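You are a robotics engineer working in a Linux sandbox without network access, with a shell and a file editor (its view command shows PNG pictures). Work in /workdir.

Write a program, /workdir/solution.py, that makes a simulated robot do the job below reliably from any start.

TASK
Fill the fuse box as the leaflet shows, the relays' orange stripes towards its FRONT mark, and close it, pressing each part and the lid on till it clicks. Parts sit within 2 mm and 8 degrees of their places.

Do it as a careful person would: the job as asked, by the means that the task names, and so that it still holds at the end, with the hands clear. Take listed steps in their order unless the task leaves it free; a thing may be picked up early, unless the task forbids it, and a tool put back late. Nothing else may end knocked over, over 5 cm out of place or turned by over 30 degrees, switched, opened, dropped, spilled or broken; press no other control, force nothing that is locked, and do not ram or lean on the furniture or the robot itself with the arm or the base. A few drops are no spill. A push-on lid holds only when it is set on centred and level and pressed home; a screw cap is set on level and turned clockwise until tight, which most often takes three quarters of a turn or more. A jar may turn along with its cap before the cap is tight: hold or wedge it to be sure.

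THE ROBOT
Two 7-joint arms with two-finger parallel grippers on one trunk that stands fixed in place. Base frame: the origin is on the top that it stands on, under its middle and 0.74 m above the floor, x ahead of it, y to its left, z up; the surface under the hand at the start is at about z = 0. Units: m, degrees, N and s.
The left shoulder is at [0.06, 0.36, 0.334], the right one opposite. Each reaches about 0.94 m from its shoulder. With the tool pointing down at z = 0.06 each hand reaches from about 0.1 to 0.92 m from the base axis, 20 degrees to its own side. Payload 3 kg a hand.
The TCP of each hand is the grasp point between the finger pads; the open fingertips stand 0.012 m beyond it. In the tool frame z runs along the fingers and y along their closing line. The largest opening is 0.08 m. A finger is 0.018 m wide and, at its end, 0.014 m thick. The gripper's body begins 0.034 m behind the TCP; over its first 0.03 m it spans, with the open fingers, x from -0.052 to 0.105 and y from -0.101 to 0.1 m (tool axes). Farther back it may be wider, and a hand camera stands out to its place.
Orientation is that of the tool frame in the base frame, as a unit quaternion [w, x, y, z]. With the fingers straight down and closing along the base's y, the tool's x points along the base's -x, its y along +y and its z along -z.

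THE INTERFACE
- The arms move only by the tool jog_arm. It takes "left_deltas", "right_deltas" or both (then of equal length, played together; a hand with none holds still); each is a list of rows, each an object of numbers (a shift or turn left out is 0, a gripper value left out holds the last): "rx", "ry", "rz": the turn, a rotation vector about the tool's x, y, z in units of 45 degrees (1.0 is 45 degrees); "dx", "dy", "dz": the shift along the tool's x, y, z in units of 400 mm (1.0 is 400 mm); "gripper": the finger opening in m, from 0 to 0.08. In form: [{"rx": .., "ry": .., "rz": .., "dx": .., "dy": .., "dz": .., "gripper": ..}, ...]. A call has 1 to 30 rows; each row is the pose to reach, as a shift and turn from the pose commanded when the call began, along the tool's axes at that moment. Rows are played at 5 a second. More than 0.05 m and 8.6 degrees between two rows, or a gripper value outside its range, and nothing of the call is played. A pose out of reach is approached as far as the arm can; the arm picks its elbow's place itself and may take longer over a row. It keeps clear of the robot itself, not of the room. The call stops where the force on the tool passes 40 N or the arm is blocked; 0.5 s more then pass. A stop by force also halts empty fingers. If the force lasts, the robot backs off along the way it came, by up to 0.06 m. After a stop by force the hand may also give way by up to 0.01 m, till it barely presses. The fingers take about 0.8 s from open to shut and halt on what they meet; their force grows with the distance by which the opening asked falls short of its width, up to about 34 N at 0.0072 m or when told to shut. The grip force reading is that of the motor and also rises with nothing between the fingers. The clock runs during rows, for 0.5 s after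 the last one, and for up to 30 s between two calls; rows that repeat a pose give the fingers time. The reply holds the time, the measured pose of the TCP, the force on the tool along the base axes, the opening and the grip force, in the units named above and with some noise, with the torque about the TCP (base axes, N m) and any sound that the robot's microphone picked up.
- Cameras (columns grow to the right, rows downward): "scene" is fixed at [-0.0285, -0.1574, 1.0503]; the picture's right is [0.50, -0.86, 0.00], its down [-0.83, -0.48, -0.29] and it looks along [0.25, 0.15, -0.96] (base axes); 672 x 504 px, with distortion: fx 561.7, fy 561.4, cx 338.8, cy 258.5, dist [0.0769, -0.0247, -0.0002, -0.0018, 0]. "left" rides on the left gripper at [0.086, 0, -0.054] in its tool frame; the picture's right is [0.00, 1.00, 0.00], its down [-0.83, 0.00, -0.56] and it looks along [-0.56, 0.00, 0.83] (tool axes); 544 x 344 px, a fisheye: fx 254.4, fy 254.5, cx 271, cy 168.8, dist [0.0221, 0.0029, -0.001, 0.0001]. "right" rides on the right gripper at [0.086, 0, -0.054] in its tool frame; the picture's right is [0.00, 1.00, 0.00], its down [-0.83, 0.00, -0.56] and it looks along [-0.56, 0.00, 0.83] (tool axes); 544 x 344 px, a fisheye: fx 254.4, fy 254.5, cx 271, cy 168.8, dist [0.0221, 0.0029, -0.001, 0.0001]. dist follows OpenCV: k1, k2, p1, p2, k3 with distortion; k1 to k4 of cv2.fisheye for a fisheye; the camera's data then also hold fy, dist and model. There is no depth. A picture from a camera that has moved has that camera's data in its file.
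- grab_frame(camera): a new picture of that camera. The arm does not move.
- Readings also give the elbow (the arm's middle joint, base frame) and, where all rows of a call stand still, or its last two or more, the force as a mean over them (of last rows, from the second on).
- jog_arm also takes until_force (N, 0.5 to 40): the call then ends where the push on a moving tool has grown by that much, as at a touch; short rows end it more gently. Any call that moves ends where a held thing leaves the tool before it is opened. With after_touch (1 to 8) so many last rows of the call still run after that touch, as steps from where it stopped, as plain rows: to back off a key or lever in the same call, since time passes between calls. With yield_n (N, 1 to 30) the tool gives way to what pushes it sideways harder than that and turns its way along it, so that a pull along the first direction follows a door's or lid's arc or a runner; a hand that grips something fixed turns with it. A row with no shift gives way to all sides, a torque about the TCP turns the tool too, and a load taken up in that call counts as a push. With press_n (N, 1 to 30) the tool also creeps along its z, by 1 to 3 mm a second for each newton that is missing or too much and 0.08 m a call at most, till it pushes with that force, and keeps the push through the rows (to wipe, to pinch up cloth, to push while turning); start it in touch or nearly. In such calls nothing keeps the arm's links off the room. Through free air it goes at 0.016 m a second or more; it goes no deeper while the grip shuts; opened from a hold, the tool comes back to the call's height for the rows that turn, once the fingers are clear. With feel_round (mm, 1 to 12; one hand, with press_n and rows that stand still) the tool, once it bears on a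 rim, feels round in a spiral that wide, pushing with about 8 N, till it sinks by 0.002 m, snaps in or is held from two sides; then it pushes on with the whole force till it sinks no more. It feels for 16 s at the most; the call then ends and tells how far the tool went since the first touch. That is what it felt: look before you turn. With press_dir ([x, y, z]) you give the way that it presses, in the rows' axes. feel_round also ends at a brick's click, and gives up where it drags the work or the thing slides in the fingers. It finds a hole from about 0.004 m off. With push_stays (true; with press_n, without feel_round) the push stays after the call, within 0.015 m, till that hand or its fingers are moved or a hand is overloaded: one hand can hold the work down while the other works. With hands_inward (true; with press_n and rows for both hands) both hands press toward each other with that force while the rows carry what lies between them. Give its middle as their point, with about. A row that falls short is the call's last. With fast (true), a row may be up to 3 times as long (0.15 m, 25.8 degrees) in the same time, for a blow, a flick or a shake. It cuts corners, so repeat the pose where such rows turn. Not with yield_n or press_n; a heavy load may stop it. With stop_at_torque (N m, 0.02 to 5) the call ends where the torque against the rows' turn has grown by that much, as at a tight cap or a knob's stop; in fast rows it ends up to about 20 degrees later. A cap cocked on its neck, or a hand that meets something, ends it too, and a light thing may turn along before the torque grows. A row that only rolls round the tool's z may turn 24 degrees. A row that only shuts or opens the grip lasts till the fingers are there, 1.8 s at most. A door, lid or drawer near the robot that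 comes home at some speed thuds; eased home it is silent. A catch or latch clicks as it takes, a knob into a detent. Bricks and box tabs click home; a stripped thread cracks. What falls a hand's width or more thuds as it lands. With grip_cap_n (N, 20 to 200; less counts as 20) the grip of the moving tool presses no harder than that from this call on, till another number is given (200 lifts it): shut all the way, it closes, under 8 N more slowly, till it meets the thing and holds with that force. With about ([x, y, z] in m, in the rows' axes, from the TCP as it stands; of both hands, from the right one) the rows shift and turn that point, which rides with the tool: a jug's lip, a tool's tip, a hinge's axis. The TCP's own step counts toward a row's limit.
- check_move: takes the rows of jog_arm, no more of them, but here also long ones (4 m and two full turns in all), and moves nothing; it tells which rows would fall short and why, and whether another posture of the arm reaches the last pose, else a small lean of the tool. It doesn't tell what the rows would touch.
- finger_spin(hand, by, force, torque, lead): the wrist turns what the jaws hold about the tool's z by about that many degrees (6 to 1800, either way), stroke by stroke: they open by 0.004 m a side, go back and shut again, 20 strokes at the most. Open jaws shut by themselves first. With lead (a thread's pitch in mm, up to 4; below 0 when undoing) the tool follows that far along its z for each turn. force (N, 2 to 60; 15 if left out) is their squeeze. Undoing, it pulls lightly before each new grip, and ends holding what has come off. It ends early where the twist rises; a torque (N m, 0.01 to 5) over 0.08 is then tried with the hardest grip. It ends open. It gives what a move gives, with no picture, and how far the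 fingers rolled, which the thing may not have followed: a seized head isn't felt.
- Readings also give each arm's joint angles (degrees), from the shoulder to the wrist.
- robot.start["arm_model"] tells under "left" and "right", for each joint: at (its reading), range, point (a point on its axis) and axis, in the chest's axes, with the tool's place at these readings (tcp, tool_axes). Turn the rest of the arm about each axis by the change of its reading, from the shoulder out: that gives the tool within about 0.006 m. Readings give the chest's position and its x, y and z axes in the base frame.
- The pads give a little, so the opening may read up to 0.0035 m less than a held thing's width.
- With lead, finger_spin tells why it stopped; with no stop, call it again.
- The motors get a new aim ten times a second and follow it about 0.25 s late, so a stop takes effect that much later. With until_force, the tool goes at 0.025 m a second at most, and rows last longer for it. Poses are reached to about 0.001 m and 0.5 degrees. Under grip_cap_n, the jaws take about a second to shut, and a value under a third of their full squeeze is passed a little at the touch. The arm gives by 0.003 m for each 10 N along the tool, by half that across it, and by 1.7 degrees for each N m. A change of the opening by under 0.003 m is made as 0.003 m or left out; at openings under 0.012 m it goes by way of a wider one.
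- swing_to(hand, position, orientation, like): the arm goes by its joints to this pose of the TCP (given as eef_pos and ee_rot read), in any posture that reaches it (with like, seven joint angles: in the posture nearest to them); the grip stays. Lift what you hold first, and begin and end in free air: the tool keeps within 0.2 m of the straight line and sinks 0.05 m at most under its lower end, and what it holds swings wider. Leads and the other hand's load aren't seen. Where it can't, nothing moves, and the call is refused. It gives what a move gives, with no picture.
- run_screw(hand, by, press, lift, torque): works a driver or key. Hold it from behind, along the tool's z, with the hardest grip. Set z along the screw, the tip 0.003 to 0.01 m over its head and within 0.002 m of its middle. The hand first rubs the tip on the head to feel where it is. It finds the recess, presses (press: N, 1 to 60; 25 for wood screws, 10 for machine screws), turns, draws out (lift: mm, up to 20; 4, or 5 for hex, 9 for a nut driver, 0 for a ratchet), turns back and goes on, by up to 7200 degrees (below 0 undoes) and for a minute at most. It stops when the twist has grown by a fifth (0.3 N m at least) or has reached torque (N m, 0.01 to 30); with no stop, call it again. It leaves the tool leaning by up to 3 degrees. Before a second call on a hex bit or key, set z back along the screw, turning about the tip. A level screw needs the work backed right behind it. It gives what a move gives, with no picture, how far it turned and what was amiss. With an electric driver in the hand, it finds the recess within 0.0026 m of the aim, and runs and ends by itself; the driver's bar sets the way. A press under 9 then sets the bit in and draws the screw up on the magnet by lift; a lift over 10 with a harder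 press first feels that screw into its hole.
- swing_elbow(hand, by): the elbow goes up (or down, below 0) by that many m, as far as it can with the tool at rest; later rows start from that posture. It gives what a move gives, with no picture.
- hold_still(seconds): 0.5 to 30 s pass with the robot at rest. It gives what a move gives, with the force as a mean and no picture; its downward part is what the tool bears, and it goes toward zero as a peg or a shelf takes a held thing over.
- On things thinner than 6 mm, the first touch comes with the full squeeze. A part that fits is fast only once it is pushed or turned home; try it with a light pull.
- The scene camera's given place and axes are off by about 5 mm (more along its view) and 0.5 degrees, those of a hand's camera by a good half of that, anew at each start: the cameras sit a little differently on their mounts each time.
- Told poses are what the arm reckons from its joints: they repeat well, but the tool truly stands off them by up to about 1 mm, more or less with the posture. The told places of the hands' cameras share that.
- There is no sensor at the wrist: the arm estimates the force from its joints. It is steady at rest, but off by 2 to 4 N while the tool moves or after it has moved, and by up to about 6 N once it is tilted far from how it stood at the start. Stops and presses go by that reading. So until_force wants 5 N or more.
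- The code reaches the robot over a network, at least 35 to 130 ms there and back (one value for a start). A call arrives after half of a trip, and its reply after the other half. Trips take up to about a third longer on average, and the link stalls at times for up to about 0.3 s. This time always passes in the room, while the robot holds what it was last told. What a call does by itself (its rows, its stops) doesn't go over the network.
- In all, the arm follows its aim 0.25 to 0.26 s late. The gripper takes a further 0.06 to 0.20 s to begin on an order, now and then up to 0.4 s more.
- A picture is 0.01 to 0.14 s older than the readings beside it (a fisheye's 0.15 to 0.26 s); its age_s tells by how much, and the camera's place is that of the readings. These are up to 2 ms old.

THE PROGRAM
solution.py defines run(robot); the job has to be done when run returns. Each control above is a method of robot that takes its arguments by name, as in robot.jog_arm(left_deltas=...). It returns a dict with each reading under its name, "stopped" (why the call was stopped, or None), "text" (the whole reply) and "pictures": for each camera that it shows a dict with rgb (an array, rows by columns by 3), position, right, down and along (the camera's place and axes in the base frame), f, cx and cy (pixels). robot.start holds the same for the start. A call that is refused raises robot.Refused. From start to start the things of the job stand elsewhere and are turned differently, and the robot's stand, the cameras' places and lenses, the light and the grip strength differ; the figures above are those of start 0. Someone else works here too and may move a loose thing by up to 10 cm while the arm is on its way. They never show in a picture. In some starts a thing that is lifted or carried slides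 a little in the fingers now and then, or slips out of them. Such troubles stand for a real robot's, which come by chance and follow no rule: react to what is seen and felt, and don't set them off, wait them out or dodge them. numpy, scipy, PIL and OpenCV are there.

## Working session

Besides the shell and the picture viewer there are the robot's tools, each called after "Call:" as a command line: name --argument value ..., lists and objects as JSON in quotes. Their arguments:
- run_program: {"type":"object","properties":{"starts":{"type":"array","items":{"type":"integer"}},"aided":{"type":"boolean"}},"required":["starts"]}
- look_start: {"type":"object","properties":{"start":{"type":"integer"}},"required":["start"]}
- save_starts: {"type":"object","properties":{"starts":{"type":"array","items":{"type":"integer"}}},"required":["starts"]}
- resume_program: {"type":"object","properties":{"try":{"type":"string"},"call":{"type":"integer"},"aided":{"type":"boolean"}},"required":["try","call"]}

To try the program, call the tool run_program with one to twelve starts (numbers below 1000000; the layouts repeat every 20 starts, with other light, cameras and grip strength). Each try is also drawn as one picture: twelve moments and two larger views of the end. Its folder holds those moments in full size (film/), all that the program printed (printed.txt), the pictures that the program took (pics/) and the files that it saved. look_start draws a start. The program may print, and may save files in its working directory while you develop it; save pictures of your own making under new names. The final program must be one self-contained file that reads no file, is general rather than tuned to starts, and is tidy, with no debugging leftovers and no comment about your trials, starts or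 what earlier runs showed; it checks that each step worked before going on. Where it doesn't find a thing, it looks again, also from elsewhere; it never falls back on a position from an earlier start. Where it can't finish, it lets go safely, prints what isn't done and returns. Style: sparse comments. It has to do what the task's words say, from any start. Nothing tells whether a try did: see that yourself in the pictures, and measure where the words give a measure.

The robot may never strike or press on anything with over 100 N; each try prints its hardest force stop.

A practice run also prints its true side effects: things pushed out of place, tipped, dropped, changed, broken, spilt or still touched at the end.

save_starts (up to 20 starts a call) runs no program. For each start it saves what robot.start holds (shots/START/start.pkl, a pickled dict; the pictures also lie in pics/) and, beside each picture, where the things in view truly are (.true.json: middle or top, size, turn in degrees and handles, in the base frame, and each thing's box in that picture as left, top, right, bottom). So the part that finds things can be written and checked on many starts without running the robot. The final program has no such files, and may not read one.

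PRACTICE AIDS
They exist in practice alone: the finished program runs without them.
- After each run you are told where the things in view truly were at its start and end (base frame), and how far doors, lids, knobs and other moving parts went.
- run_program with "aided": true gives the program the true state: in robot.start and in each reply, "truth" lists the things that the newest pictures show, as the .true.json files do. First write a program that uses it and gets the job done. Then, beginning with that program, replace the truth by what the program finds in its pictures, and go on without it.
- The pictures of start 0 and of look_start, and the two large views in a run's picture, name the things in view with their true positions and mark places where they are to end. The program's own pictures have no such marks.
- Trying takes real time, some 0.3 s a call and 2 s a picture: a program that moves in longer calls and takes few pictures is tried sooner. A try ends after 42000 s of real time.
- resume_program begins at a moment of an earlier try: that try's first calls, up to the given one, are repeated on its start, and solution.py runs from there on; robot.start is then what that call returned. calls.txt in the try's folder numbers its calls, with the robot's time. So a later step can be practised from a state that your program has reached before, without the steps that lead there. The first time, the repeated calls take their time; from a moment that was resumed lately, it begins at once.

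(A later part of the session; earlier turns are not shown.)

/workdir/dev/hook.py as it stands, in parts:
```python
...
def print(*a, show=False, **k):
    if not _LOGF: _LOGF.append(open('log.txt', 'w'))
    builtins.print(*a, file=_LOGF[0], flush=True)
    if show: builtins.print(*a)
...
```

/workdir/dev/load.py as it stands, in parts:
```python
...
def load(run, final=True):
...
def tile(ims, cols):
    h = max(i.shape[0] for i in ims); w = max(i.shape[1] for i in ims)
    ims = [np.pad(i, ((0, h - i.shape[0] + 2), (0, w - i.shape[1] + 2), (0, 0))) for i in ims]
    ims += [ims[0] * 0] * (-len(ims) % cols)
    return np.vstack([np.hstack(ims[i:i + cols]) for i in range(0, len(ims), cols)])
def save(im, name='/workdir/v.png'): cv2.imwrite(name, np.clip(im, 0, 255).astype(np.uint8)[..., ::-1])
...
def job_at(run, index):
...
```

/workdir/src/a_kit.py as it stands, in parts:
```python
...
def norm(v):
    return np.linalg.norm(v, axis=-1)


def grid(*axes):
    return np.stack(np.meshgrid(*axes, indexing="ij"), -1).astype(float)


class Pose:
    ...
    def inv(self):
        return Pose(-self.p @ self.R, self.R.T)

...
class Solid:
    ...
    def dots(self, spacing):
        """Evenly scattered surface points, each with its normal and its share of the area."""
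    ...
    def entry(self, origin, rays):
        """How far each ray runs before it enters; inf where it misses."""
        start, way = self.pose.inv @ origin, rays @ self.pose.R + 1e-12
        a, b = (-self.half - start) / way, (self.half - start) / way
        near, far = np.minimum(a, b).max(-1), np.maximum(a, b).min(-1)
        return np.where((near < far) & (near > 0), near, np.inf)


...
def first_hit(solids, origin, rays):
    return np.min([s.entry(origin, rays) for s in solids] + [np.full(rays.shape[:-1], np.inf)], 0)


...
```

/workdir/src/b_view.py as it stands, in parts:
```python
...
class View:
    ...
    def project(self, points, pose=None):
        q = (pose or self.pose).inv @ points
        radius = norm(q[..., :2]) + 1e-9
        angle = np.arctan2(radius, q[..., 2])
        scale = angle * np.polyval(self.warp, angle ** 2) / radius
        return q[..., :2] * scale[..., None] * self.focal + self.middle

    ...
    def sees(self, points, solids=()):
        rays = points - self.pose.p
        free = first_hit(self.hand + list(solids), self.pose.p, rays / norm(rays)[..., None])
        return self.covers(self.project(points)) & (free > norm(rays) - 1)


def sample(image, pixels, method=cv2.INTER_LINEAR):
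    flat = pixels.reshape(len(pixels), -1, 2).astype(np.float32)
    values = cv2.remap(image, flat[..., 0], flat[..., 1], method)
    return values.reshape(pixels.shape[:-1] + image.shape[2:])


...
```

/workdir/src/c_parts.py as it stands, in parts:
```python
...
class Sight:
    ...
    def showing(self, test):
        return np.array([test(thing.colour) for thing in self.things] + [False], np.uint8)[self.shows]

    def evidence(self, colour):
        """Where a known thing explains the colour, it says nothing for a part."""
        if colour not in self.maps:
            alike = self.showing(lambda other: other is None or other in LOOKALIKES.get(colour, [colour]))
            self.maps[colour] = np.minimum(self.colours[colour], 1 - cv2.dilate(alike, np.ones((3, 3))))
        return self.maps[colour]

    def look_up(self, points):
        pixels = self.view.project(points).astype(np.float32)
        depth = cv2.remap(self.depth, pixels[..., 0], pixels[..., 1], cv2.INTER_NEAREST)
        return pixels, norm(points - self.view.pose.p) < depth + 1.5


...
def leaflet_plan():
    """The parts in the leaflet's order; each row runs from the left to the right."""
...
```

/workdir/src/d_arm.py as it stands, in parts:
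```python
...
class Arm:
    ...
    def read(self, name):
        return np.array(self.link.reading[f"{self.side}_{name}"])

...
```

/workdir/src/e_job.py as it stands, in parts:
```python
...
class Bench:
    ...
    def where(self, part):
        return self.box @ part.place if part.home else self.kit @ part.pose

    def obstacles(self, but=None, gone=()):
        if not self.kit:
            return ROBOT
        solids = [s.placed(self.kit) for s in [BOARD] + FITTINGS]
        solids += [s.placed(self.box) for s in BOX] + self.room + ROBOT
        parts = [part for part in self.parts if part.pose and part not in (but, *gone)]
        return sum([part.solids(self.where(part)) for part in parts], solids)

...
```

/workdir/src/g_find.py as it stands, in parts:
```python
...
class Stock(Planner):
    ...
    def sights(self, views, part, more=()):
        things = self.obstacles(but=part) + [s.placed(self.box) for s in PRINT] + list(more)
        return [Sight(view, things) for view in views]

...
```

```bash
cd /workdir && cat src/c_parts.py
```

```text
# ---------------------------------------------------------------- colours

# Hue in degrees, least and most saturation.
TINTS = {"neutral": (90, 0, 0.02), "board": (172, 0.06, 0.09), "wood": (68, 0.07, 0.1),
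         "pink": (10, 0.11, 0.3), "red": (34, 0.2, 1), "amber": (57, 0.16, 1),
         "yellow": (81, 0.19, 1), "green": (160, 0.19, 1), "blue": (249, 0.14, 1)}
LIGHT = ("neutral", "grey", "white", "label")
AMBER = ("amber", "orange", "brown", "brass")
LOOKALIKES = {**dict.fromkeys(LIGHT, LIGHT + ("black", "box")), **dict.fromkeys(AMBER, AMBER),
              **dict.fromkeys(("grey", "white"), LIGHT + ("black",)), "black": ("black", "box")}


def colour_maps(rgb, on_board, on_box):
    """For each colour, how much each pixel speaks for it, from -1 to 1."""
    def gap(chroma, name):
        hue, least, most = TINTS[name]
        turned = chroma * np.complex64(np.exp(-1j * np.radians(hue)))
        return np.abs(turned - np.clip(turned.real, least, most)) + (on_board & (name == "wood"))

    smooth = cv2.GaussianBlur(rgb, (0, 0), 0.7) + 4
    red, green, blue = np.moveaxis(smooth, -1, 0)
    chroma = 0.707 * (red - green) + 0.408j * (red + green - 2 * blue)
    total, value = smooth.sum(-1), smooth.max(-1)
    board, wood = (gap(chroma / total, name) < 0.03 for name in ("board", "wood"))
    ground = np.float32((board | wood) & (value > 0.5 * np.median(value))) + 1e-6
    lit = ground * value / (1 + 0.4 * wood)
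    light = (cv2.blur(lit, (71, 71)) + 0.05 * lit.sum() / ground.sum()) / (cv2.blur(ground, (71, 71)) + 0.05)
    # Glare adds white but takes no colour away, so bright pixels are not scaled down.
    chroma /= np.where(on_board, np.minimum(total, 2.8 * light), total)
    gaps = {name: gap(chroma, name) for name in TINTS}
    best, second = np.partition(list(gaps.values()), 1, axis=0)[:2]
    maps = {name: np.tanh((np.where(g > best, best, second) - g) / 0.025) for name, g in gaps.items()}

    if on_box.any():
        sheen = np.where(on_box, value, np.median(value[on_box])).clip(0, 255).astype(np.uint8)
        light = np.where(on_box, 3.6 * cv2.medianBlur(sheen, 101), light)

    def brighter(share):
        return np.tanh(np.log(value / light / share) / 0.25)

    maps["black"] = np.maximum(np.minimum(maps["neutral"], -brighter(0.7)),
                               np.minimum(np.maximum(maps["neutral"], maps["board"]), -brighter(0.35)))
    maps["grey"] = maps["white"] = np.minimum(maps["neutral"], brighter(0.45))
    maps["brown"] = np.minimum(maps["amber"], -brighter(1.4))
    maps["orange"] = np.minimum(maps["amber"], np.maximum(brighter(0.8), 0.4))
    maps["label"] = np.maximum(maps["neutral"], np.minimum(maps["board"], 0))
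    maps["brass"] = np.maximum(np.maximum(maps["amber"], maps["yellow"]), -0.25)
    return {name: m.astype(np.float32) for name, m in maps.items()}


class Sight:
    """A view together with the known things that hide parts in it or look like them."""

    def __init__(self, view, things):
        self.view, self.maps = view, {}
        self.depth = np.full(view.grey.shape, 2000, np.float32)
        self.shows = np.full(view.grey.shape, -1)
        self.things = list(things) + view.hand
        rays = view.all_rays
        for index, solid in enumerate(self.things):
            way, radius = solid.pose.p - view.pose.p, norm(solid.half)
            cone = np.sqrt(way @ way - radius ** 2) if way @ way > radius ** 2 else -np.inf
            near = np.nonzero(rays @ way > cone)
            depth = solid.entry(view.pose.p, rays[near])
            front = depth < self.depth[near]
            near = near[0][front], near[1][front]
            self.depth[near], self.shows[near] = depth[front], index
        self.depth[~view.covers(view.all_pixels)] = 0
        on_board = self.showing(lambda colour: colour not in ("wood", None))
        on_box = self.showing(lambda colour: colour == "box")
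        self.colours = colour_maps(view.rgb, cv2.erode(on_board, np.ones((5, 5))) > 0, on_box > 0)

    def showing(self, test):
        return np.array([test(thing.colour) for thing in self.things] + [False], np.uint8)[self.shows]

    def evidence(self, colour):
        """Where a known thing explains the colour, it says nothing for a part."""
        if colour not in self.maps:
            alike = self.showing(lambda other: other is None or other in LOOKALIKES.get(colour, [colour]))
            self.maps[colour] = np.minimum(self.colours[colour], 1 - cv2.dilate(alike, np.ones((3, 3))))
        return self.maps[colour]

    def look_up(self, points):
        pixels = self.view.project(points).astype(np.float32)
        depth = cv2.remap(self.depth, pixels[..., 0], pixels[..., 1], cv2.INTER_NEAREST)
        return pixels, norm(points - self.view.pose.p) < depth + 1.5


# ---------------------------------------------------------------- the parts
# Part frame: origin in the middle of the top face, z out of it, a relay's stripe towards -x.

class Kind:
    """A shape: body, pins and the mark on its top.

    The fingers take it bite deep. Less than entry above its place, it is inside its socket.
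    """

    def __init__(self, name, size, bite, entry, mark, pins=()):
        self.name, self.size, self.bite, self.entry = name, np.array(size, float), bite, entry
        self.body = Solid.standing(0, 0, *size[:2], -size[2], 0)
        self.pins = [Solid.standing(x, 0, length, width, -size[2] - depth, -size[2], colour)
                     for x, length, width, depth, colour in pins]
        self.corners = np.concatenate([solid.corners() for solid in [self.body] + self.pins])
        self.height = -self.corners[:, 2].min()
        self.mark = Solid.standing(mark[0], 0, *mark[1:3], -0.01, 0.01, mark[3])
        self.keyed = mark[0] != 0
        body, mark = self.body.dots(np.cbrt(self.size.prod()) / 8), self.mark.dots(1.2)
        self.skins = [(None, body[self.mark.distance(body[:, :3]) > 0.5])]
        if self.mark.colour:
            self.skins.append((self.mark.colour, mark[mark[:, 5] > 0] * (1, 1, 1, 1, 1, 1, 2)))
        self.skins += [(pin.colour, pin.dots(pin.half[0] / 3)) for pin in self.pins]


CUBE = Kind("cube relay", (28, 28, 25), 9, 10, (-10.8, 3.4, 24.5, "amber"), [(0, 20, 20, 11, "brass")])
MICRO = Kind("micro relay", (22, 15, 25), 9, 10, (-7.8, 3, 11, "amber"), [(0, 16, 10, 11, "brass")])
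CARTRIDGE = Kind("cartridge fuse", (12, 14, 22), 8, 7.5, (0, 7.5, 11.5, "label"))
BLADE = Kind("blade fuse", (19, 5, 12), 6, 7, (0, 6, 4, None), [(x, 5.2, 0.8, 7, "neutral") for x in (-4.6, 4.6)])
# The lid's handle is its body; the clear shell says nothing in a picture.
LID = Kind("lid", (14, 56, 15), 10.5, 2.5, (0, 1, 1, None), [(0, 129, 223, 25, "white")])
LID.skins = LID.skins[:1]

# The holders on the board: the kind that each takes, its outside, and the height of its floor.
HOLDERS = [(kind, Solid.standing(*spot, length, width, BOARD_TOP, top, "white"), floor)
           for kind, length, width, top, floor, spots in (
               (CUBE, 37, 37, 24.5, 13, product((-28, 42, 112), [235])),
               (MICRO, 29, 26.5, 24.5, 13, product((-28, 42, 112), [168])),
               (CARTRIDGE, 22.5, 24.5, 17, 12, ((127, -160), (127, -205), (127, -250), (177, -182), (177, -228))),
               (BLADE, 28, 14, 20.3, 13.5, product((-28, 47), (-152, -188, -224, -260))))
           for spot in spots]
FITTINGS = CRADLE + [holder for _, holder, _ in HOLDERS]


class Part:
    """A part, its place in the box's frame, and where it was last seen in the kit's frame."""

    def __init__(self, kind, colour, place):
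        self.kind, self.colour, self.place = kind, colour, Pose(place)
        self.name, self.depth = f"{colour} {kind.name}", BOX_TOP + kind.height - place[2]
        self.pose, self.home, self.tried = None, False, []
        self.places = [self.place @ Pose(R=turn(Z, yaw)) for yaw in (0, 180)[:2 - kind.keyed]]

    def solids(self, pose):
        return [self.kind.body.placed(pose, self.colour)] + [pin.placed(pose) for pin in self.kind.pins]

    def rate(self, p, R, sights, thin=1, marks=True):
        return agreement(self.kind, self.colour, p, R, sights, thin, marks)[0]

    def quality(self, pose, sights):
        """From -1 to 1, how well the pictures bear out this pose."""
        score, area = agreement(self.kind, self.colour, pose.p[None], pose.R[None], sights)
        return score[0] / (area[0] + 150)

    def right_way_round(self, pose, sights):
        """The pose turned about its z so that the stripe is where the pictures show it."""
        yaws = range(0, 360, 90 if self.kind is CUBE else 180 if self.kind.keyed else 360)
        poses = [pose @ Pose(R=turn(Z, yaw)) for yaw in yaws]
        scores = [self.quality(turned, sights) + 0.02 * (turned is poses[0]) for turned in poses]
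        if len(poses) > 1: print("stripe", np.array(scores))
        return poses[np.argmax(scores)]

    def snap(self, pose, sights, leeway):
        kind = self.kind
        marked = [kind.mark] * bool(kind.mark.colour) + kind.pins * (not kind.keyed)
        ways = (np.array(leeway[:3]) > 0.5) * (sights[-1].view.pose.R.T[:2] @ pose.R)
        starts = [pose] + [pose @ Pose(step * way / norm(way)) for way in ways for step in (-1.2, 1.2)]
        return max((snap([kind.body] + marked, start, sights, leeway) for start in starts), key=lambda f: f[0])[1]

    def fit(self, pose, sights, floors, spread, thin=1, marks=True):
        def rate(p, R):
            corners = self.kind.corners @ R.transpose(0, 2, 1) + p[:, None]
            sunk = floor_under(corners.mean(1), floors) - corners[..., 2].min(1)
            return self.rate(p, R, sights, thin, marks) - 40 * np.maximum(sunk, 0) ** 2

        return climb(rate, pose, spread, self.kind.body.pose.p)


def leaflet_plan():
    """The parts in the leaflet's order; each row runs from the left to the right."""
    rows = ((CUBE, "black grey black", 41.5, (86.2, 42.2, -1.8), 63),
            (MICRO, "blue white blue", 41.5, (-37.8, -65.8, -93.8), 63),
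            (CARTRIDGE, "green pink yellow blue red", 0.4, (86.4, 43.2, 0, -43.2, -86.4), 63),
            (BLADE, "red blue orange yellow red green brown blue", -37.5, np.arange(94.5, -95, -27), 58),
            (LID, "black", 0, [0], 83.5))
    return [Part(kind, colour, (x, y, top))
            for kind, colours, x, ys, top in rows for colour, y in zip(colours.split(), ys)]


def agreement(kind, colour, p, R, sights, thin=1, marks=True):
    """For many poses: the picture area for the part less that against it, and their sum."""
    score, area = np.zeros((2, len(p)))
    for sight in sights:
        eye = np.einsum("bi,bij->bj", sight.view.pose.p - p, R)
        for shade, dots in kind.skins[:None if marks else 1]:
            dots = dots[::thin]
            rays = eye[:, None] - dots[:, :3]
            reach = norm(rays)
            weight = np.maximum((rays * dots[:, 3:6]).sum(-1), 0) * dots[:, 6] * thin * 250 ** 2 / reach ** 3
            if shade and dots[0, 2] < -1:
                weight *= np.isinf(kind.body.entry(dots[:, :3], rays))
            pixels, visible = sight.look_up(dots[:, :3] @ R.transpose(0, 2, 1) + p[:, None])
            weight *= visible
            evidence = weight * sample(sight.evidence(shade or colour), pixels)
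            score += evidence.sum(1)
            area += np.abs(evidence).sum(1)
    return score, area


def climb(rate, pose, spread, centre, rounds=7):
    """Random search for the best-rated pose near a given one."""
    rng, mean, spread = np.random.default_rng(0), np.zeros(6), np.array(spread, float)
    for _ in range(rounds):
        moves = mean + spread * rng.normal(size=(70, 6))
        moves[0] = mean
        R = turn(moves[:, 3:], 1) @ pose.R
        p = pose @ centre + moves[:, :3] - R @ centre
        scores = rate(p, R)
        elite = moves[np.argsort(-scores)[:10]]
        mean, spread = elite.mean(0), 0.45 * spread + 0.55 * elite.std(0)
    best = scores.argmax()
    return scores[best], Pose(p[best], R[best])


def outline(body, view):
    """Points on the visible edges of a cuboid, in its own frame, and the edges' directions."""
    eye, points, ways = body.pose.inv @ view.pose.p, [np.zeros((0, 3))], [np.zeros((0, 3))]
    for way in np.eye(3):
        for corner in grid(*[(0,) if along else (-1, 1) for along in way]).reshape(-1, 3):
            if np.any(eye * corner > body.half) and (body.half[2] > 0.1 or corner[2] > 0):
                ends = view.project(body.pose @ ((corner + [way, -way]) * body.half))
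                count = int(min(norm(ends[0] - ends[1]) / 5, 12))
                shares = (np.arange(count) + 0.5) / max(count, 1) * 1.7 - 0.85
                points.append((corner + shares[:, None] * way) * body.half)
                ways.append(np.tile(way, (count, 1)))
    return np.concatenate(points), np.concatenate(ways)


def find_edges(view, points, ways, reach):
    """The nearest strong edge across each point: its pixel, its normal and its weight."""
    pixels = view.project(points)
    along = view.project(points + 0.1 * ways) - pixels
    along /= norm(along)[:, None]
    across, steps = along[:, ::-1] * (1, -1), np.arange(-reach - 1, reach + 1.01, 0.25)
    strip = (pixels[:, None, None] + steps[:, None, None] * across[:, None, None]
             + np.arange(-2, 3)[:, None] * along[:, None, None])
    light = (sample(view.rgb, strip, cv2.INTER_CUBIC).mean(2).clip(0) + 6) ** 1.6
    profile = light / (3 * light.mean(1, keepdims=True) ** 0.7)
    slope, steps = norm(profile[:, 6:] - profile[:, :-6]), steps[4:-4]
    before, here, after = slope[:, :-2], slope[:, 1:-1], slope[:, 2:]
    strength = (here > before) * (here >= after) * here * np.exp(-(steps / reach) ** 2)
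    shifts = steps + 0.125 * (before - after) / np.minimum(before - 2 * here + after, -1e-6)
    shift = np.clip(shifts[np.arange(len(points)), strength.argmax(1)], -reach, reach)
    return pixels + shift[:, None] * across, across, np.minimum(strength.max(1), 1)


def snap(solids, pose, sights, leeway):
    """Refine a pose by laying the edges of its cuboids on those in the pictures; gives a score too."""
    move = np.zeros(6)
    for reach in (3, 2, 1.5):
        edges, now = [], pose.nudged(move)
        for sight, solid in product(sights, solids):
            points, ways = outline(solid.placed(now), sight.view)
            if len(points):
                points = solid.pose @ points
                visible = sight.look_up((now @ points)[None])[1][0]
                if solid is not solids[0]:
                    rays = now.inv @ sight.view.pose.p - points
                    visible &= np.isinf(solids[0].entry(points + 0.002 * rays, rays))
                pixels, across, weight = find_edges(sight.view, now @ points, ways @ now.R.T, reach)
                edges.append((sight.view, points, pixels, across * (weight * visible)[:, None]))

        def misses(v):
            at = pose.nudged(v)
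            return np.concatenate([((view.project(at @ points) - pixels) * across).sum(1)
                                   for view, points, pixels, across in edges])

        for _ in range(4):
            off = misses(move)
            slopes = np.array([misses(move + 0.01 * step) - off for step in np.eye(6)]) / 0.01
            trust, stiff = 1 / (0.25 + (2 * off / reach) ** 2), 1 / np.square(leeway)
            move -= np.linalg.solve(slopes * trust @ slopes.T + np.diag(stiff), slopes * trust @ off + stiff * move)
    weights = np.concatenate([norm(across) for *_, across in edges])
    return weights @ np.exp(-(misses(move) / (weights + 1e-9)) ** 2), pose.nudged(move)


# ---------------------------------------------------------------- searching

def floor_under(points, floors):
    """The height of the highest of the level solids under each point."""
    tops = [np.where(np.all(np.abs(s.pose.inv @ points)[..., :2] < s.half[:2], -1), s.pose.p[2] + s.half[2], 0)
            for s in floors]
    return np.max(tops, 0)


def laid_flat(kind, pose, floors):
    """The nearest pose in which the part lies flat on the floor under it."""
    up, middle = pose.R[2], pose @ kind.body.pose.p
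    axis = np.sign(up) * (np.abs(up) == np.abs(up).max())
    R = Rotation.align_vectors([Z], [pose.R @ axis])[0].as_matrix() @ pose.R
    flat = Pose(middle - R @ kind.body.pose.p, R)
    return flat + Z * (floor_under(middle, floors) - (flat @ kind.corners)[:, 2].min())


def likely_spots(part, sights, floors, middle, reach):
    """Where several pictures agree on the part's colour."""
    plan = middle * (1, 1, 0) + grid(*[np.arange(-r, r + 1, 2) for r in reach], [0])[:, :, 0]
    plan[..., 2] = floor_under(plan, floors)
    kind, layers = part.kind, []
    for height in (kind.size.min() / 2, kind.height - kind.size[2] / 2):
        total, count = np.zeros((2,) + plan.shape[:2])
        for sight in sights:
            pixels, visible = sight.look_up(plan + height * Z)
            weight = visible * (200 / norm(plan - sight.view.pose.p)) ** 2
            total += weight * sample(sight.evidence(part.colour), pixels)
            count += weight
        layers.append(cv2.GaussianBlur(np.maximum(total / (count + 0.7), 0), (0, 0), kind.size.mean() / 8))
    votes, spots = np.max(layers, 0), []
    while len(spots) < 4 and votes.max() > 0.1:
        spots.append(plan.reshape(-1, 3)[votes.argmax()])
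        votes[norm(plan[..., :2] - spots[-1][:2]) < kind.size.max()] = 0
    return spots


def nearest(sights, point, count=6):
    seeing = [sight for sight in sights if sight.view.sees(point[None])[0]]
    return sorted(seeing, key=lambda sight: norm(sight.view.pose.p - point))[:count]


def resting_poses(part, sights, floors, spot):
    """Scored poses of the part at rest near a spot, the best first: the shape decides, then the marks."""
    kind, found = part.kind, []
    offsets = np.arange(-2, 3) * kind.size.max() / 7
    trials = grid(offsets, offsets, [0, 6, 12.5], np.arange(0, 180, 15)).reshape(-1, 4)
    for attitude in (np.eye(3), turn(X, 180), turn(X, 90), turn(Y, 90)):
        R = turn(trials[:, 3:] * Z, 1) @ attitude
        p = (spot + trials[:, :3] - R @ kind.body.pose.p) * (1, 1, 0)
        p[:, 2] = floor_under(p + R @ kind.body.pose.p, floors) + trials[:, 2] - (kind.corners @ attitude[2]).min()
        best = part.rate(p, R, sights, 6, marks=False).argmax()
        found.append(part.fit(Pose(p[best], R[best]), sights, floors, (2, 2, 1.5, 3, 3, 7), 3, marks=False))
    return lookalikes(part, max(found, key=lambda f: f[0])[1], sights, floors)


def lookalikes(part, pose, sights, floors):
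    """Scored poses that fill about the same space as this one, the best first."""
    kind, centre, found = part.kind, part.kind.body.pose, []
    for R in Rotation.create_group("O").as_matrix().round():
        twin = not kind.keyed and R[:, 0] @ (4, 2, 1) < 0
        if not twin and np.abs(np.abs(R) @ kind.size - kind.size).max() < 3.5:
            found.append(pose @ centre @ Pose(R=R) @ centre.inv)
    scores = part.rate(np.array([f.p for f in found]), np.array([f.R for f in found]), sights)
    found = [part.fit(found[i], sights, floors, (2, 2, 1.2, 2, 2, 3), 2) for i in np.argsort(-scores)[:6]]
    return sorted(found, key=lambda f: -f[0])
```

```bash
cd /workdir && sed -n 100,135p runs/033_start370/log.txt | cut -c1-200; cat dev/load.py; ls runs/033_start370/pics | head -8
```

```text
  114 199s r jog6 p[347.  176.3  76. ] r[  -0.2   -0.  -179.9] F[2 0 6] w0.0 J[  48   33   14  114  -14   35 -109]  
  115 201s r jog6 p[346.9 176.1  75.3] r[   0.2    0.4 -179.9] F[-2 -7 28] w0.0 J[  48   33   14  114  -14   34 -109]  
RESULT black cube relay right f0.4 t-0.3* e-0.3 HOME
  116 202s r jog2 p[346.8 176.8  84.6] r[  -0.2   -0.  -179.9] F[2 0 0] w0.0 J[  47   32   15  114  -13   35 -109]  
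  117 203s r jog2 p[346.7 176.7  89.7] r[  -0.2   -0.  -179.9] F[2 0 0] w0.0 J[  47   32   15  114  -13   36 -110]  
CHECK 3 advance grey cube relay call 117
PLAN grey cube relay fit right 0.9
  119 207s r jog17 p[417.3 359.5  97.9] r[ 0.1  0.1 89.8] F[1 0 0] w35.9 J[ 64  72   0  38   0  71 -26]  
  120 view 25
  121 210s r jog6 p[418.  324.8  98.2] r[ 0.   0.  89.8] F[ 0 -1  0] w35.9 J[ 63  58   0  62   0  59 -28]  
  122 211s r jog3 p[417.9 324.6  85.6] r[ 0.   0.  89.8] F[ 0 -1 -1] w35.9 J[ 64  60  -3  62   3  58 -29]  
  123 view 26
first -0.04
measure grey cube relay flat q0.09 rough [-0.8 -0.3 -0. ] [-0.   0.   0.8] fine [-0.8  1.  -0. ] [-0.   0.  -0.1]
SETBACK the grey cube relay is not where it was seen
  124 213s r jog5 p[417.7 324.8 114.9] r[ 0.   0.  89.8] F[0 0 0] w35.9 J[ 64  57  -2  63   2  61 -28]  
  126 217s r jog17 p[324.7  90.1 178.6] r[ 0.2 -0.1  0. ] F[ 0 -2 -1] w80.0 J[ 79   9 -19 133   5  38  56]  
  127 view 27
box 19 [0.09 0.17 0.  ] [0.13 0.14 0.  ]
board [(254, array([-0.66,  0.31, -0.02])), (253, array([-0.67,  0.31, -0.02]))]
CHECK 4 search grey cube relay call 127
  129 222s r jog12 p[416.9 326.1 119. ] r[ 0.2 -0.2 -0.2] F[ 1 -1  0] w80.0 J[ 71  57 -13  62  13  61  58]  
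  130 view 28
  132 227s r jog17 p[416.4 325.2 119.3] r[ 0.   0.  89.8] F[ 0 -1  0] w80.0 J[ 62  56   1  63  -1  61 -27]  
  133 view 29
  135 231s r jog17 p[416.3 325.7 119. ] r[ -0.5  -0.2 179.7] F[ 0 -1 -2] w80.0 J[  53   58   16   63  -16   62 -110]  
  136 view 30
  138 235s r jog13 p[458.5  80.5 229.6] r[ -4.5   1.5 117.9] F[ 0  0 -1] w80.0 J[ 44  15   5 115  -7  51 -65]  
  139 238s r jog14 p[ 499.8 -164.   340.1] r[-3.8  1.  52.9] F[ 1 -1 -1] w80.0 J[ 31 -11  -6 130  -5  62 -25]  
  140 241s r jog12 p[ 533.5 -360.1  428.1] r[ 0.2 -0.1 -0.1] F[ 1  0 -1] w80.0 J[ 19 -17 -17 122  -5  74   4]  
  141 242s r jog2 p[ 534.8 -360.5  429.8] r[ 0.2 -0.1 -0.1] F[ 2  0 -2] w80.0 J[ 19 -16 -17 121  -5  74   4]  
  143 246s l jog17 p[419.  325.4 119.1] r[  0.1   0.1 -90.1] F[ 1 -1  2] w80.0 J[ 36  -5 -32 163  -8  21 -79]  
  144 view 31
measure grey cube relay  q0.31 rough [-0.3 -0.1 -1.2] [ 0.3  1.2 -1. ] fine [-0.2  0.7 -0.5] [-1.6  1.2 -0. ]
find grey cube relay 4 [438] (array([223.32, 156.02,  42.38]), array([ 0.26,  0.95, -0.15]), array([-0.2 , -0.1 , -0.98]))
CHECK 5 advance grey cube relay call 144
import pickle, json, glob, os, re, sys, time
import numpy as np, cv2
np.set_printoptions(precision=2, suppress=True, linewidth=200)
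for _f in sorted(glob.glob('/workdir/src/*.py')): exec(compile(open(_f).read(), _f, 'exec'))
def load(run, final=True):
    d = '/workdir/runs/' + run
    L = pickle.load(open(d + '/log.pkl', 'rb'))
    fs = [f for f in sorted(glob.glob(d + '/pics/*.png'), key=lambda f: int(os.path.basename(f).split('_')[0])) if not os.path.basename(f).startswith('000') and 'scene' not in f]
    vs = []
    for f, e in zip(fs, L['views']):
        j = json.load(open(f[:-4] + '.json')); j['rgb'] = cv2.imread(f)[..., ::-1].copy()
        tool, mount = Pose(*e['tool']), Pose(*e['mount'])
        if final and 'arms' in L:
            b, mp, mR = L['arms'][e['side']]
            tool, mount = tool + (b - e['bias']), Pose(mp, mR)
        v = View(j, tool, mount, e['opening']); v.side = e['side']; v.truth = e['truth']; v.file = f; v.index = len(vs); v.entry = e
        vs.append(v)
    return L, vs
def tile(ims, cols):
    h = max(i.shape[0] for i in ims); w = max(i.shape[1] for i in ims)
    ims = [np.pad(i, ((0, h - i.shape[0] + 2), (0, w - i.shape[1] + 2), (0, 0))) for i in ims]
    ims += [ims[0] * 0] * (-len(ims) % cols)
    return np.vstack([np.hstack(ims[i:i + cols]) for i in range(0, len(ims), cols)])
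def save(im, name='/workdir/v.png'): cv2.imwrite(name, np.clip(im, 0, 255).astype(np.uint8)[..., ::-1])
def crop(v, P, half=24, sc=5, solids=(), dots=()):
    """Perspective crop about a 3D point, half = mm."""
    d = P - v.pose.p; dist = norm(d); a = d / dist
    r = np.cross(v.pose.R[:, 1], a); r /= norm(r); dn = np.cross(a, r)
    n = int(2 * half * sc); g = (np.arange(n) - (n - 1) / 2) / sc
    pts = P + g[None, :, None] * r + g[:, None, None] * dn
    px = v.project(pts).astype(np.float32)
    im = cv2.remap(np.ascontiguousarray(v.rgb), px[..., 0], px[..., 1], cv2.INTER_CUBIC)
    def to(Q):
        q = Q - v.pose.p; q = q * (dist / (q @ a))[..., None]
        return np.stack([q @ r, q @ dn], -1) * sc + (n - 1) / 2
    for s in solids:
        e = s.pose.inv @ v.pose.p
        for ax in range(3):
            b, c = (ax + 1) % 3, (ax + 2) % 3
            for sb in (-1, 1):
                for sc_ in (-1, 1):
                    if e[b] * sb > s.half[b] or e[c] * sc_ > s.half[c]:
                        u = np.zeros((2, 3)); u[:, b] = sb; u[:, c] = sc_; u[:, ax] = (-1, 1)
                        q = (to(s.pose @ (u * s.half)) * 16).round().astype(int)
                        cv2.line(im, tuple(q[0].tolist()), tuple(q[1].tolist()), (255, 0, 255), 1, cv2.LINE_AA, 4)
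    for Q in dots: cv2.circle(im, tuple(to(Q).round().astype(int).tolist()), 3, (0, 255, 255), -1)
    return im
def closest(vs, P, n):
    return sorted([v for v in vs if v.sees(P[None]).all()], key=lambda v: norm(v.pose.p - P))[:n]
def job_at(run, index):
    L = pickle.load(open('/workdir/runs/%s/log.pkl' % run, 'rb')); S = L['states'][index]
    class R: start = S['start']; Refused = Exception
    j = Job(R); j.kit = Pose(*S['kit']); j.box = Pose(*S.get('box', S['kit'])); j.room = [s.placed(Pose(*S['room'])) for s in ROOM]
    for p, (P, h) in zip(j.parts, S['parts']): p.pose, p.home = P and Pose(*P), h
    for a, (b, m, aim) in zip(j.arms, S['arms']): a.bias, a.mount, a.aim = b, Pose(*m), Pose(*aim)
    for a in j.arms: a.home += min(0, S['room'][0][0] + 290 - a.home.p[0]) * X
    if 'looks' in L: j.lettering.looks = L['looks']
    if S['load']: j.load = (j.arms[S['load'][0]], j.parts[S['load'][1]], Pose(*S['load'][2]))
    return j
def inserts(run):
    L = open('/workdir/runs/%s/log.txt' % run).read().split('\n')
    return [int([l for l in L[:i] if ' view ' in l][-1].split()[-1]) for i, l in enumerate(L) if l.startswith('insert')]
000_left.json
000_left.png
000_right.json
000_right.png
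000_scene.json
000_scene.png
006_right.json
006_right.png
```

```bash
cd /workdir && cat > dev/x.py <<'E'
exec(open('dev/load.py').read())
L, vs = load('033_start370')
j = job_at('033_start370', 3)
part = j.parts[1]
ims=[]
for i in (25,26):
    v=vs[i]; s=j.sights([v],part)[0]
    ims+= [v.rgb, np.repeat((s.evidence('grey')*127+128)[...,None],3,2)]
save(tile(ims,2))
E
python dev/x.py
```

```text
(no output)
```

View /workdir/v.png

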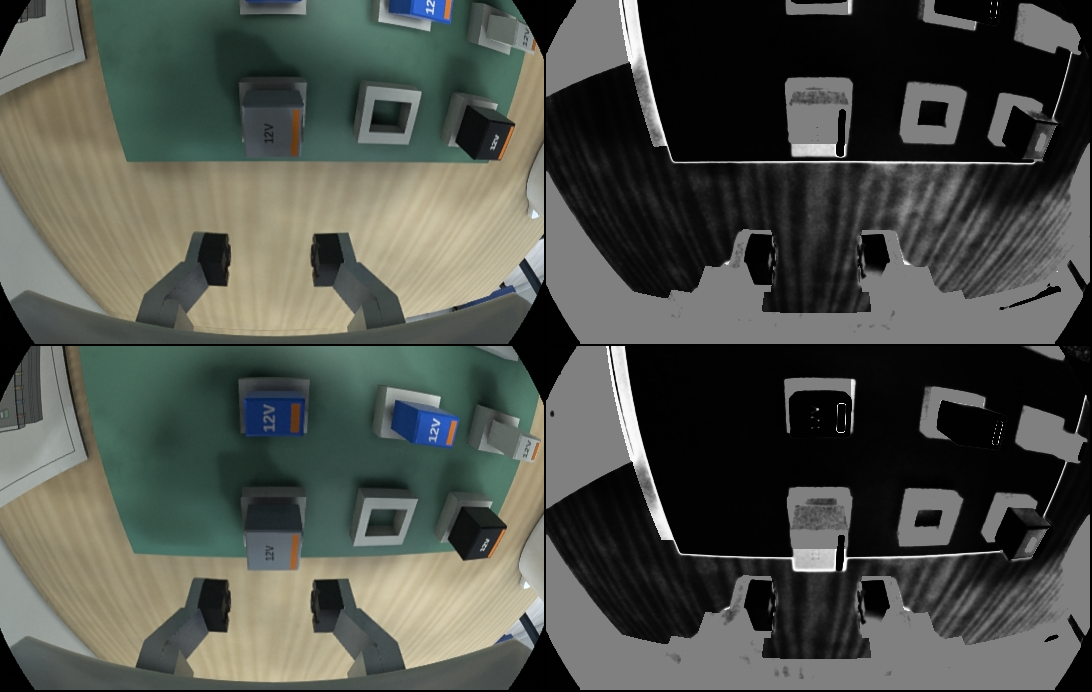

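```bash
cd /workdir && cat src/a_kit.py | sed -n 95,165p; ls runs | tail -40
```

```text
    def dots(self, spacing):
        """Evenly scattered surface points, each with its normal and its share of the area."""
        rows = []
        for normal in np.r_[np.eye(3), -np.eye(3)]:
            area = 4 * self.half[normal == 0].prod()
            count = np.arange(max(1, round(area / spacing ** 2))) + 0.5
            unit = np.tile(normal, (len(count), 1))
            unit[:, normal == 0] = 2 * np.c_[count / len(count), count * 0.618034 % 1] - 1
            rows += [np.r_[self.pose @ (u * self.half), normal, area / len(count)] for u in unit]
        return np.array(rows)

    def distance(self, points):
        out = np.abs(self.pose.inv @ points) - self.half
        return norm(np.maximum(out, 0)) + np.minimum(out.max(-1), 0)

    def entry(self, origin, rays):
        """How far each ray runs before it enters; inf where it misses."""
        start, way = self.pose.inv @ origin, rays @ self.pose.R + 1e-12
        a, b = (-self.half - start) / way, (self.half - start) / way
        near, far = np.minimum(a, b).max(-1), np.maximum(a, b).min(-1)
        return np.where((near < far) & (near > 0), near, np.inf)


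class Post(Solid):
    """An upright cylinder, for keeping clear of."""

    def distance(self, points):
        return norm((points - self.pose.p)[..., :2]) - self.half[0]


def first_hit(solids, origin, rays):
    return np.min([s.entry(origin, rays) for s in solids] + [np.full(rays.shape[:-1], np.inf)], 0)


def clearance(solids, points, most=20):
    low, high = points.min(0) - most, points.max(0) + most
    near = [s for s in solids
            if np.all(np.abs(s.pose.p - (low + high) / 2)
                      < (high - low) / 2 + np.abs(s.pose.R) @ s.half)]
    return min([s.distance(points).min() for s in near] + [most])


# ---------------------------------------------------------------- the kit
# Kit frame: origin on the table under the box's middle, FRONT towards -x.

BOARD_TOP, BOX_TOP = 12, 50
BOX_SIZE = (121, 216)
LABEL_ROWS = (
    (18.8, (86.1, 42.2, -2.0, -37.6, -66.0, -93.9), (11, 9.5, 14.5, 9, 14, 11)),
    (-17.3, (86.5, 43.5, 0.6, -42.9, -86.0), (10, 10, 10, 10, 10)),
    (-57.3, (94.5, 67.5, 40.9, 13.7, -13.5, -40.2, -67.9, -94.5), (10, 10, 7.5, 10, 10, 10, 11, 10)),
)
LABELS = np.array([(x, y, BOX_TOP) for x, ys, _ in LABEL_ROWS for y in ys])
LABEL_REACH = np.concatenate([row[2] for row in LABEL_ROWS])

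BOARD = Solid.standing(79, -6.5, 313, 537, 0, BOARD_TOP, "board")
BOX = [Solid.standing(0, 0, 129, 223, BOARD_TOP, 43.5, "box"),
       Solid.standing(0, 0, *BOX_SIZE, 43.5, BOX_TOP, "box")]
CRADLE = ([Solid.standing(0, y, 60, 8, BOARD_TOP, 26, "white") for y in (-117, 117)]
          + [Solid.standing(x, y, 8, 30, BOARD_TOP, 26, "white") for x in (-70, 70) for y in (-83.5, 83.5)])
PRINT = [Solid.standing(x, y, 8, 2 * reach + 2, BOX_TOP, BOX_TOP + 0.1, "white")
         for (x, y, _), reach in zip(LABELS, LABEL_REACH)]
FILLED_BOX = Solid.standing(0, 0, *BOX_SIZE, BOARD_TOP, 64)
LEAFLET = Solid(Pose((240, 0, 0), turn(Y, 30.5)) @ Pose((10, 0, 155)), (20, 520, 320))
ROOM = [Solid.between((-500, -900, -200), (500, 900, 0), "wood"),
        Solid.between((430, -900, 0), (630, 900, 900)),
        Solid.between((-500, -815, 0), (500, -615, 900)), LEAFLET]
014_start118
014_start119
015_start118
016_start16
017_start104
017_start105
018_start105
019_start105
020_start103
020_start104
020_start114
021_start114
022_start102
023_start202
023_start205
023_start209
024_start202
024_start205
024_start209
025_start302
025_start315
025_start317
026_start302
027_start308
027_start322
027_start335
028_start308
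029_start308
030_start303
030_start328
030_start342
031_start320
031_start348
031_start362
032_start329
032_start336
032_start338
033_start327
033_start358
033_start370
```

```bash
cd /workdir && for r in runs/0[23]*; do [ -f $r/log.txt ] && echo $r $(grep -E "^measure (grey|white|black cube)" $r/log.txt | sed -E 's/measure ([a-z]+) .* q([-0-9.]+) .*/\1:\2/' | head -9 | tr '\n' ' '); done | awk 'NF>1'
```

```text
runs/023_start205 black:0.90 grey:0.55 black:0.85 white:0.79
runs/023_start209 black:0.66 grey:0.72 grey:-0.91 grey:0.87 grey:0.58 grey:0.83 grey:0.20 grey:-0.13 grey:-0.22
runs/024_start202 black:0.78 grey:0.66
runs/024_start205 black:0.86 grey:0.60 black:0.81 white:0.82
runs/024_start209 black:0.67 grey:0.53 black:0.72 black:-0.77 black:0.82 black:0.20 black:0.53 black:0.83 white:0.75
runs/025_start302 black:0.63 black:0.67 grey:0.45 black:0.72 black:0.62 black:0.70 black:0.73 black:0.72 black:0.71
runs/025_start315 grey:0.56 grey:0.58 grey:0.59 grey:0.54 grey:0.57 grey:0.54 grey:0.59 grey:0.61 grey:0.59
runs/025_start317 black:0.63 grey:0.42 black:0.71 white:0.59
runs/027_start308 black:0.70 grey:0.50 black:0.67 white:0.64
runs/027_start322 black:0.69 grey:0.45 black:0.38 black:0.51 white:0.71
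runs/027_start335 black:0.72 grey:0.82 black:0.63 white:0.49
runs/030_start303 black:0.62 grey:0.42 black:0.33 white:0.45
runs/030_start328 black:0.64 grey:0.46 black:0.64 white:0.63
runs/030_start342 black:0.65 black:0.73 grey:0.44 black:0.37 black:0.47 white:0.73
runs/031_start320 black:0.64 grey:0.45 black:0.68 white:0.62
runs/031_start348 black:0.73 grey:0.46 black:0.84 black:0.74 black:0.70 white:0.61
runs/031_start362 black:0.65 black:0.69 grey:0.45 black:0.45 black:0.49 white:0.71
runs/032_start329 black:0.67 grey:0.47 black:0.50 white:0.62
runs/032_start336 black:0.76 grey:0.45 black:0.71 white:0.59
runs/032_start338 black:0.72 black:0.75 black:0.87 grey:0.33 grey:0.89 grey:0.58 black:0.70 black:0.79 black:0.85
runs/033_start327 black:0.65 grey:0.34 black:0.63 white:0.61
runs/033_start358 black:0.68 grey:0.35 black:0.67 white:0.54
runs/033_start370 black:0.59 grey:0.09 grey:0.31 grey:-0.25 grey:-0.39 grey:0.07 grey:-0.48 grey:0.34 grey:0.22
```

```bash
cd /workdir && cat > dev/x.py <<'E'
exec(open('dev/load.py').read())
src = open('src/c_parts.py').read()
src = src[src.index('def colour_maps'):src.index('class Sight')].replace('maps["brown"] =', 'maps["rel"] = value / light\n    maps["brown"] =')
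exec(src)
for run in ['033_start370','033_start358','033_start327','032_start329','032_start336','031_start320','031_start348','030_start303','027_start335','025_start317','024_start205']:
    L, vs = load(run)
    out=[]
    for pi in (0,1,4):
        k=[i for i,S in enumerate(L['states']) if S['tag'].startswith('advance '+leaflet_plan()[pi].name)]
        if not k: continue
        j = job_at(run, k[0]); part=j.parts[pi]; S=L['states'][k[0]]
        near=[v for v in vs if v.entry['call']>S['call']][:2]
        pose=j.where(part); dots=part.kind.skins[0][1]
        top,side=[],[]; tn,sn=[],[]
        for s in j.sights(near,part):
            rays=pose.inv@s.view.pose.p-dots[:,:3]; f=(rays*dots[:,3:6]).sum(1)/norm(rays)>0.25
            px,vis=s.look_up((pose@dots[:,:3])[None])
            r=sample(s.colours['rel'],px)[0]; n=sample(s.colours['neutral'],px)[0]; ok=f&vis[0]
            top+=list(r[ok&(dots[:,5]>0.5)]); side+=list(r[ok&(dots[:,5]<0.5)]); tn+=list(n[ok&(dots[:,5]>0.5)]); sn+=list(n[ok&(dots[:,5]<0.5)])
        out.append('%s top %.2f(%.1f) side %.2f..%.2f(%.1f)'%(part.colour,np.median(top),np.median(tn),*np.percentile(side,[20,80]),np.median(sn)))
    print(run[-3:],' | '.join(out))
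E
python dev/x.py
```

```text
370 black top 0.30(0.5) side 0.17..0.21(-0.5) | grey top 0.91(0.6) side 0.48..0.59(-0.3)
358 black top 0.34(1.0) side 0.24..0.30(0.9) | grey top 0.77(1.0) side 0.44..0.52(0.8) | white top 1.33(1.0) side 0.52..0.72(1.0)
327 black top 0.16(0.9) side 0.12..0.15(0.7) | grey top 0.67(1.0) side 0.51..0.62(0.7) | white top 1.07(1.0) side 0.64..0.84(0.9)
329 black top 0.25(0.9) side 0.14..0.17(0.8) | grey top 0.93(1.0) side 0.56..0.60(0.8) | white top 1.47(1.0) side 0.52..0.76(1.0)
336 black top 0.24(0.9) side 0.12..0.16(0.9) | grey top 0.78(0.9) side 0.48..0.60(0.6) | white top 1.51(1.0) side 0.54..0.75(1.0)
320 black top 0.28(0.9) side 0.13..0.17(0.5) | grey top 0.90(1.0) side 0.46..0.54(0.2) | white top 1.26(1.0) side 0.50..0.72(1.0)
348 black top 0.32(1.0) side 0.18..0.27(1.0) | grey top 0.87(1.0) side 0.59..0.66(0.8) | white top 1.36(1.0) side 0.56..0.78(1.0)
303 black top 0.28(0.7) side 0.14..0.20(-0.1) | grey top 0.98(0.8) side 0.53..0.63(0.3) | white top 1.42(0.8) side 0.62..0.78(0.8)
335 black top 0.31(1.0) side 0.22..0.26(0.9) | grey top 0.96(1.0) side 0.87..0.99(1.0) | white top 1.50(0.9) side 0.47..0.76(0.9)
317 black top 0.41(1.0) side 0.31..0.38(1.0) | grey top 0.95(1.0) side 0.51..0.58(0.9) | white top 1.21(1.0) side 0.46..0.58(1.0)
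205 black top 0.32(1.0) side 0.13..0.18(1.0) | grey top 0.89(1.0) side 0.43..0.53(0.9) | white top 1.37(0.9) side 0.48..0.75(1.0)
```

```bash
cd /workdir && cat > dev/x.py <<'E'
exec(open('dev/load.py').read())
src = open('src/c_parts.py').read()
src = src[src.index('def colour_maps'):src.index('class Sight')].replace('maps["brown"] =', 'maps["re"] = chroma.real; maps["im"] = chroma.imag\n    maps["brown"] =')
exec(src)
for run in ['033_start370','033_start358','033_start327','032_start329','032_start336','031_start320','031_start348','030_start303','027_start335','025_start317','024_start205']:
    L, vs = load(run)
    out=[]
    for pi in (1,):
        k=[i for i,S in enumerate(L['states']) if S['tag'].startswith('advance '+leaflet_plan()[pi].name)]
        if not k: continue
        j = job_at(run, k[0]); part=j.parts[pi]; S=L['states'][k[0]]
        near=[v for v in vs if v.entry['call']>S['call']][:2]
        pose=j.where(part); dots=part.kind.skins[0][1]
        top,side,bd,wd=[],[],[],[]
        for s in j.sights(near,part):
            rays=pose.inv@s.view.pose.p-dots[:,:3]; f=(rays*dots[:,3:6]).sum(1)/norm(rays)>0.25
            px,vis=s.look_up((pose@dots[:,:3])[None])
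            c=np.c_[sample(s.colours['re'],px)[0],sample(s.colours['im'],px)[0]]*1000; ok=f&vis[0]
            top+=list(c[ok&(dots[:,5]>0.5)]); side+=list(c[ok&(dots[:,5]<0.5)])
            m=s.showing(lambda c:c=='board')>0; bd+=list(np.c_[s.colours['re'][m],s.colours['im'][m]]*1000)
            m=s.showing(lambda c:c=='wood')>0; wd+=list(np.c_[s.colours['re'][m],s.colours['im'][m]]*1000)
        print(run[-3:],near[0].side[0],'top',np.median(top,0).round(),'side',np.median(side,0).round(),'board',np.median(bd,0).round(),'wood',np.median(wd,0).round())
E
python dev/x.py
```

```text
370 r top [-21. -27.] side [-42. -36.] board [-86. -12.] wood [14. 57.]
358 r top [ 0. 10.] side [-17.   3.] board [-70.  20.] wood [36. 86.]
327 r top [ 3. 26.] side [-18.   4.] board [-78.  20.] wood [35. 92.]
329 r top [ 5. 11.] side [-17. -13.] board [-69.   9.] wood [40. 86.]
336 r top [-6.  5.] side [-21. -20.] board [-79.  15.] wood [31. 86.]
320 r top [-3. 16.] side [-28.  -7.] board [-75.  19.] wood [35. 94.]
348 r top [ 2. -5.] side [-15. -24.] board [-69.   3.] wood [40. 80.]
303 r top [-15. -10.] side [-29. -26.] board [-82.   4.] wood [26. 80.]
335 r top [ 2. 25.] side [ 1. 39.] board [-75.  33.] wood [37. 95.]
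317 r top [ 4. 32.] side [-13.  14.] board [-69.  31.] wood [ 38. 102.]
205 r top [14. 24.] side [-9.  5.] board [-61.  27.] wood [49. 99.]
```

```bash
cd /workdir && sed -n 1,75p src/b_view.py && cat > dev/x.py <<'E'
exec(open('dev/load.py').read())
for run in ['033_start370','033_start358','025_start317','024_start205','031_start348']:
    L, vs = load(run)
    j = job_at(run, 1)
    for side in ('right','left'):
        rows=[]
        pts = j.kit @ grid(np.arange(-70,230,6),np.arange(-270,255,6),[12]).reshape(-1,3)
        things=[s for s in j.obstacles() if s.colour not in ('board','wood')]
        for v in [v for v in vs if v.side==side][:40]:
            P=pts[v.sees(pts)]
            P=P[first_hit(things+v.hand,v.pose.p,P-v.pose.p)>1]
            if len(P)<100: continue
            c=sample(v.rgb,v.project(P)[None])[0]+4
            c=c/c.sum(1,keepdims=True); m=np.median(c,0)
            rows.append([707*(m[0]-m[1]),408*(m[0]+m[1]-2*m[2])])
        rows=np.array(rows); print(run[-3:],side,len(rows),'first5',np.median(rows[:5],0).round(),'pct',np.percentile(rows,[0,10,50,90,100],axis=0).T.round().tolist())
E
python dev/x.py
```

```text
# ---------------------------------------------------------------- hands and cameras

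DOWN = np.diag([-1.0, 1.0, -1.0])
TIP, WRIST = 12.9, -215
CAMERA = Pose((86, 0, -54.6), turn(Y, -34.24) @ turn(Z, 90))
PALM = [Solid.between((-33, -101, -140), (33, 101, -34)),
        Solid.between((-53, -32, -140), (106, 32, -34))]


def fingers(opening):
    inner = opening / 2
    return [Solid.between((-width, side * (inner + near), low), (width, side * (inner + far), high))
            for side in (-1, 1)
            for width, near, far, low, high in ((9, 0, 14, -8, TIP), (10.5, 3, 24, -20, -8),
                                                (10.5, 12, 34, -34, -20))]


class View:
    """A fisheye picture with the pose of the hand that took it."""

    def __init__(self, picture, tool, mount, opening):
        self.rgb, self.opening = picture["rgb"].astype(np.float32), opening
        self.focal = np.array([picture["f"], picture["fy"]])
        self.middle = np.array([picture["cx"], picture["cy"]])
        self.warp = np.r_[picture["dist"][::-1], 1]
        self.size = np.array(self.rgb.shape[1::-1])
        self.grey = self.rgb.mean(-1)
        self.set_pose(tool, mount)

    def set_pose(self, tool, mount):
        self.tool, self.pose = tool, tool @ mount
        self.hand = [s.placed(tool, "grey") for s in fingers(self.opening) + PALM[:1]]

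    @property
    def all_pixels(self):
        return grid(*map(np.arange, self.size)).transpose(1, 0, 2)

    @cached_property
    def all_rays(self):
        return self.rays(self.all_pixels).astype(np.float32)

    def project(self, points, pose=None):
        q = (pose or self.pose).inv @ points
        radius = norm(q[..., :2]) + 1e-9
        angle = np.arctan2(radius, q[..., 2])
        scale = angle * np.polyval(self.warp, angle ** 2) / radius
        return q[..., :2] * scale[..., None] * self.focal + self.middle

    def rays(self, pixels):
        flat = (pixels - self.middle) / self.focal
        angle = bent = norm(flat) + 1e-9
        for _ in range(5):
            angle = bent / np.polyval(self.warp, angle ** 2)
        return np.concatenate([flat * (np.sin(angle) / bent)[..., None],
                               np.cos(angle)[..., None]], -1) @ self.pose.R.T

    def covers(self, pixels):
        inside = np.all((pixels > 3) & (pixels < self.size - 4), -1)
        return inside & (norm((pixels - self.middle) / self.focal) < 1.04)

    def sees(self, points, solids=()):
        rays = points - self.pose.p
        free = first_hit(self.hand + list(solids), self.pose.p, rays / norm(rays)[..., None])
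        return self.covers(self.project(points)) & (free > norm(rays) - 1)


def sample(image, pixels, method=cv2.INTER_LINEAR):
    flat = pixels.reshape(len(pixels), -1, 2).astype(np.float32)
    values = cv2.remap(image, flat[..., 0], flat[..., 1], method)
    return values.reshape(pixels.shape[:-1] + image.shape[2:])


# ---------------------------------------------------------------- finding the box
370 right 40 first5 [-89. -10.] pct [[-95.0, -92.0, -88.0, -84.0, -81.0], [-21.0, -17.0, -13.0, -9.0, -8.0]]
370 left 40 first5 [-83.   6.] pct [[-87.0, -85.0, -83.0, -79.0, -77.0], [-6.0, -5.0, 0.0, 6.0, 7.0]]
358 right 40 first5 [-72.  21.] pct [[-74.0, -72.0, -70.0, -67.0, -66.0], [12.0, 14.0, 20.0, 22.0, 23.0]]
358 left 40 first5 [-73.  19.] pct [[-77.0, -76.0, -72.0, -70.0, -65.0], [7.0, 9.0, 17.0, 21.0, 22.0]]
317 right 31 first5 [-76.  27.] pct [[-78.0, -76.0, -73.0, -68.0, -64.0], [26.0, 27.0, 30.0, 32.0, 38.0]]
317 left 40 first5 [-78.  29.] pct [[-81.0, -78.0, -76.0, -68.0, -67.0], [27.0, 29.0, 32.0, 34.0, 38.0]]
205 right 39 first5 [-67.  23.] pct [[-69.0, -67.0, -63.0, -60.0, -53.0], [18.0, 19.0, 26.0, 27.0, 29.0]]
205 left 40 first5 [-75.  11.] pct [[-78.0, -76.0, -73.0, -67.0, -65.0], [8.0, 9.0, 12.0, 17.0, 21.0]]
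348 right 40 first5 [-71.   4.] pct [[-77.0, -75.0, -70.0, -68.0, -66.0], [-6.0, -2.0, 4.0, 5.0, 6.0]]
348 left 40 first5 [-58.  30.] pct [[-62.0, -61.0, -57.0, -54.0, -50.0], [26.0, 27.0, 30.0, 33.0, 34.0]]
```

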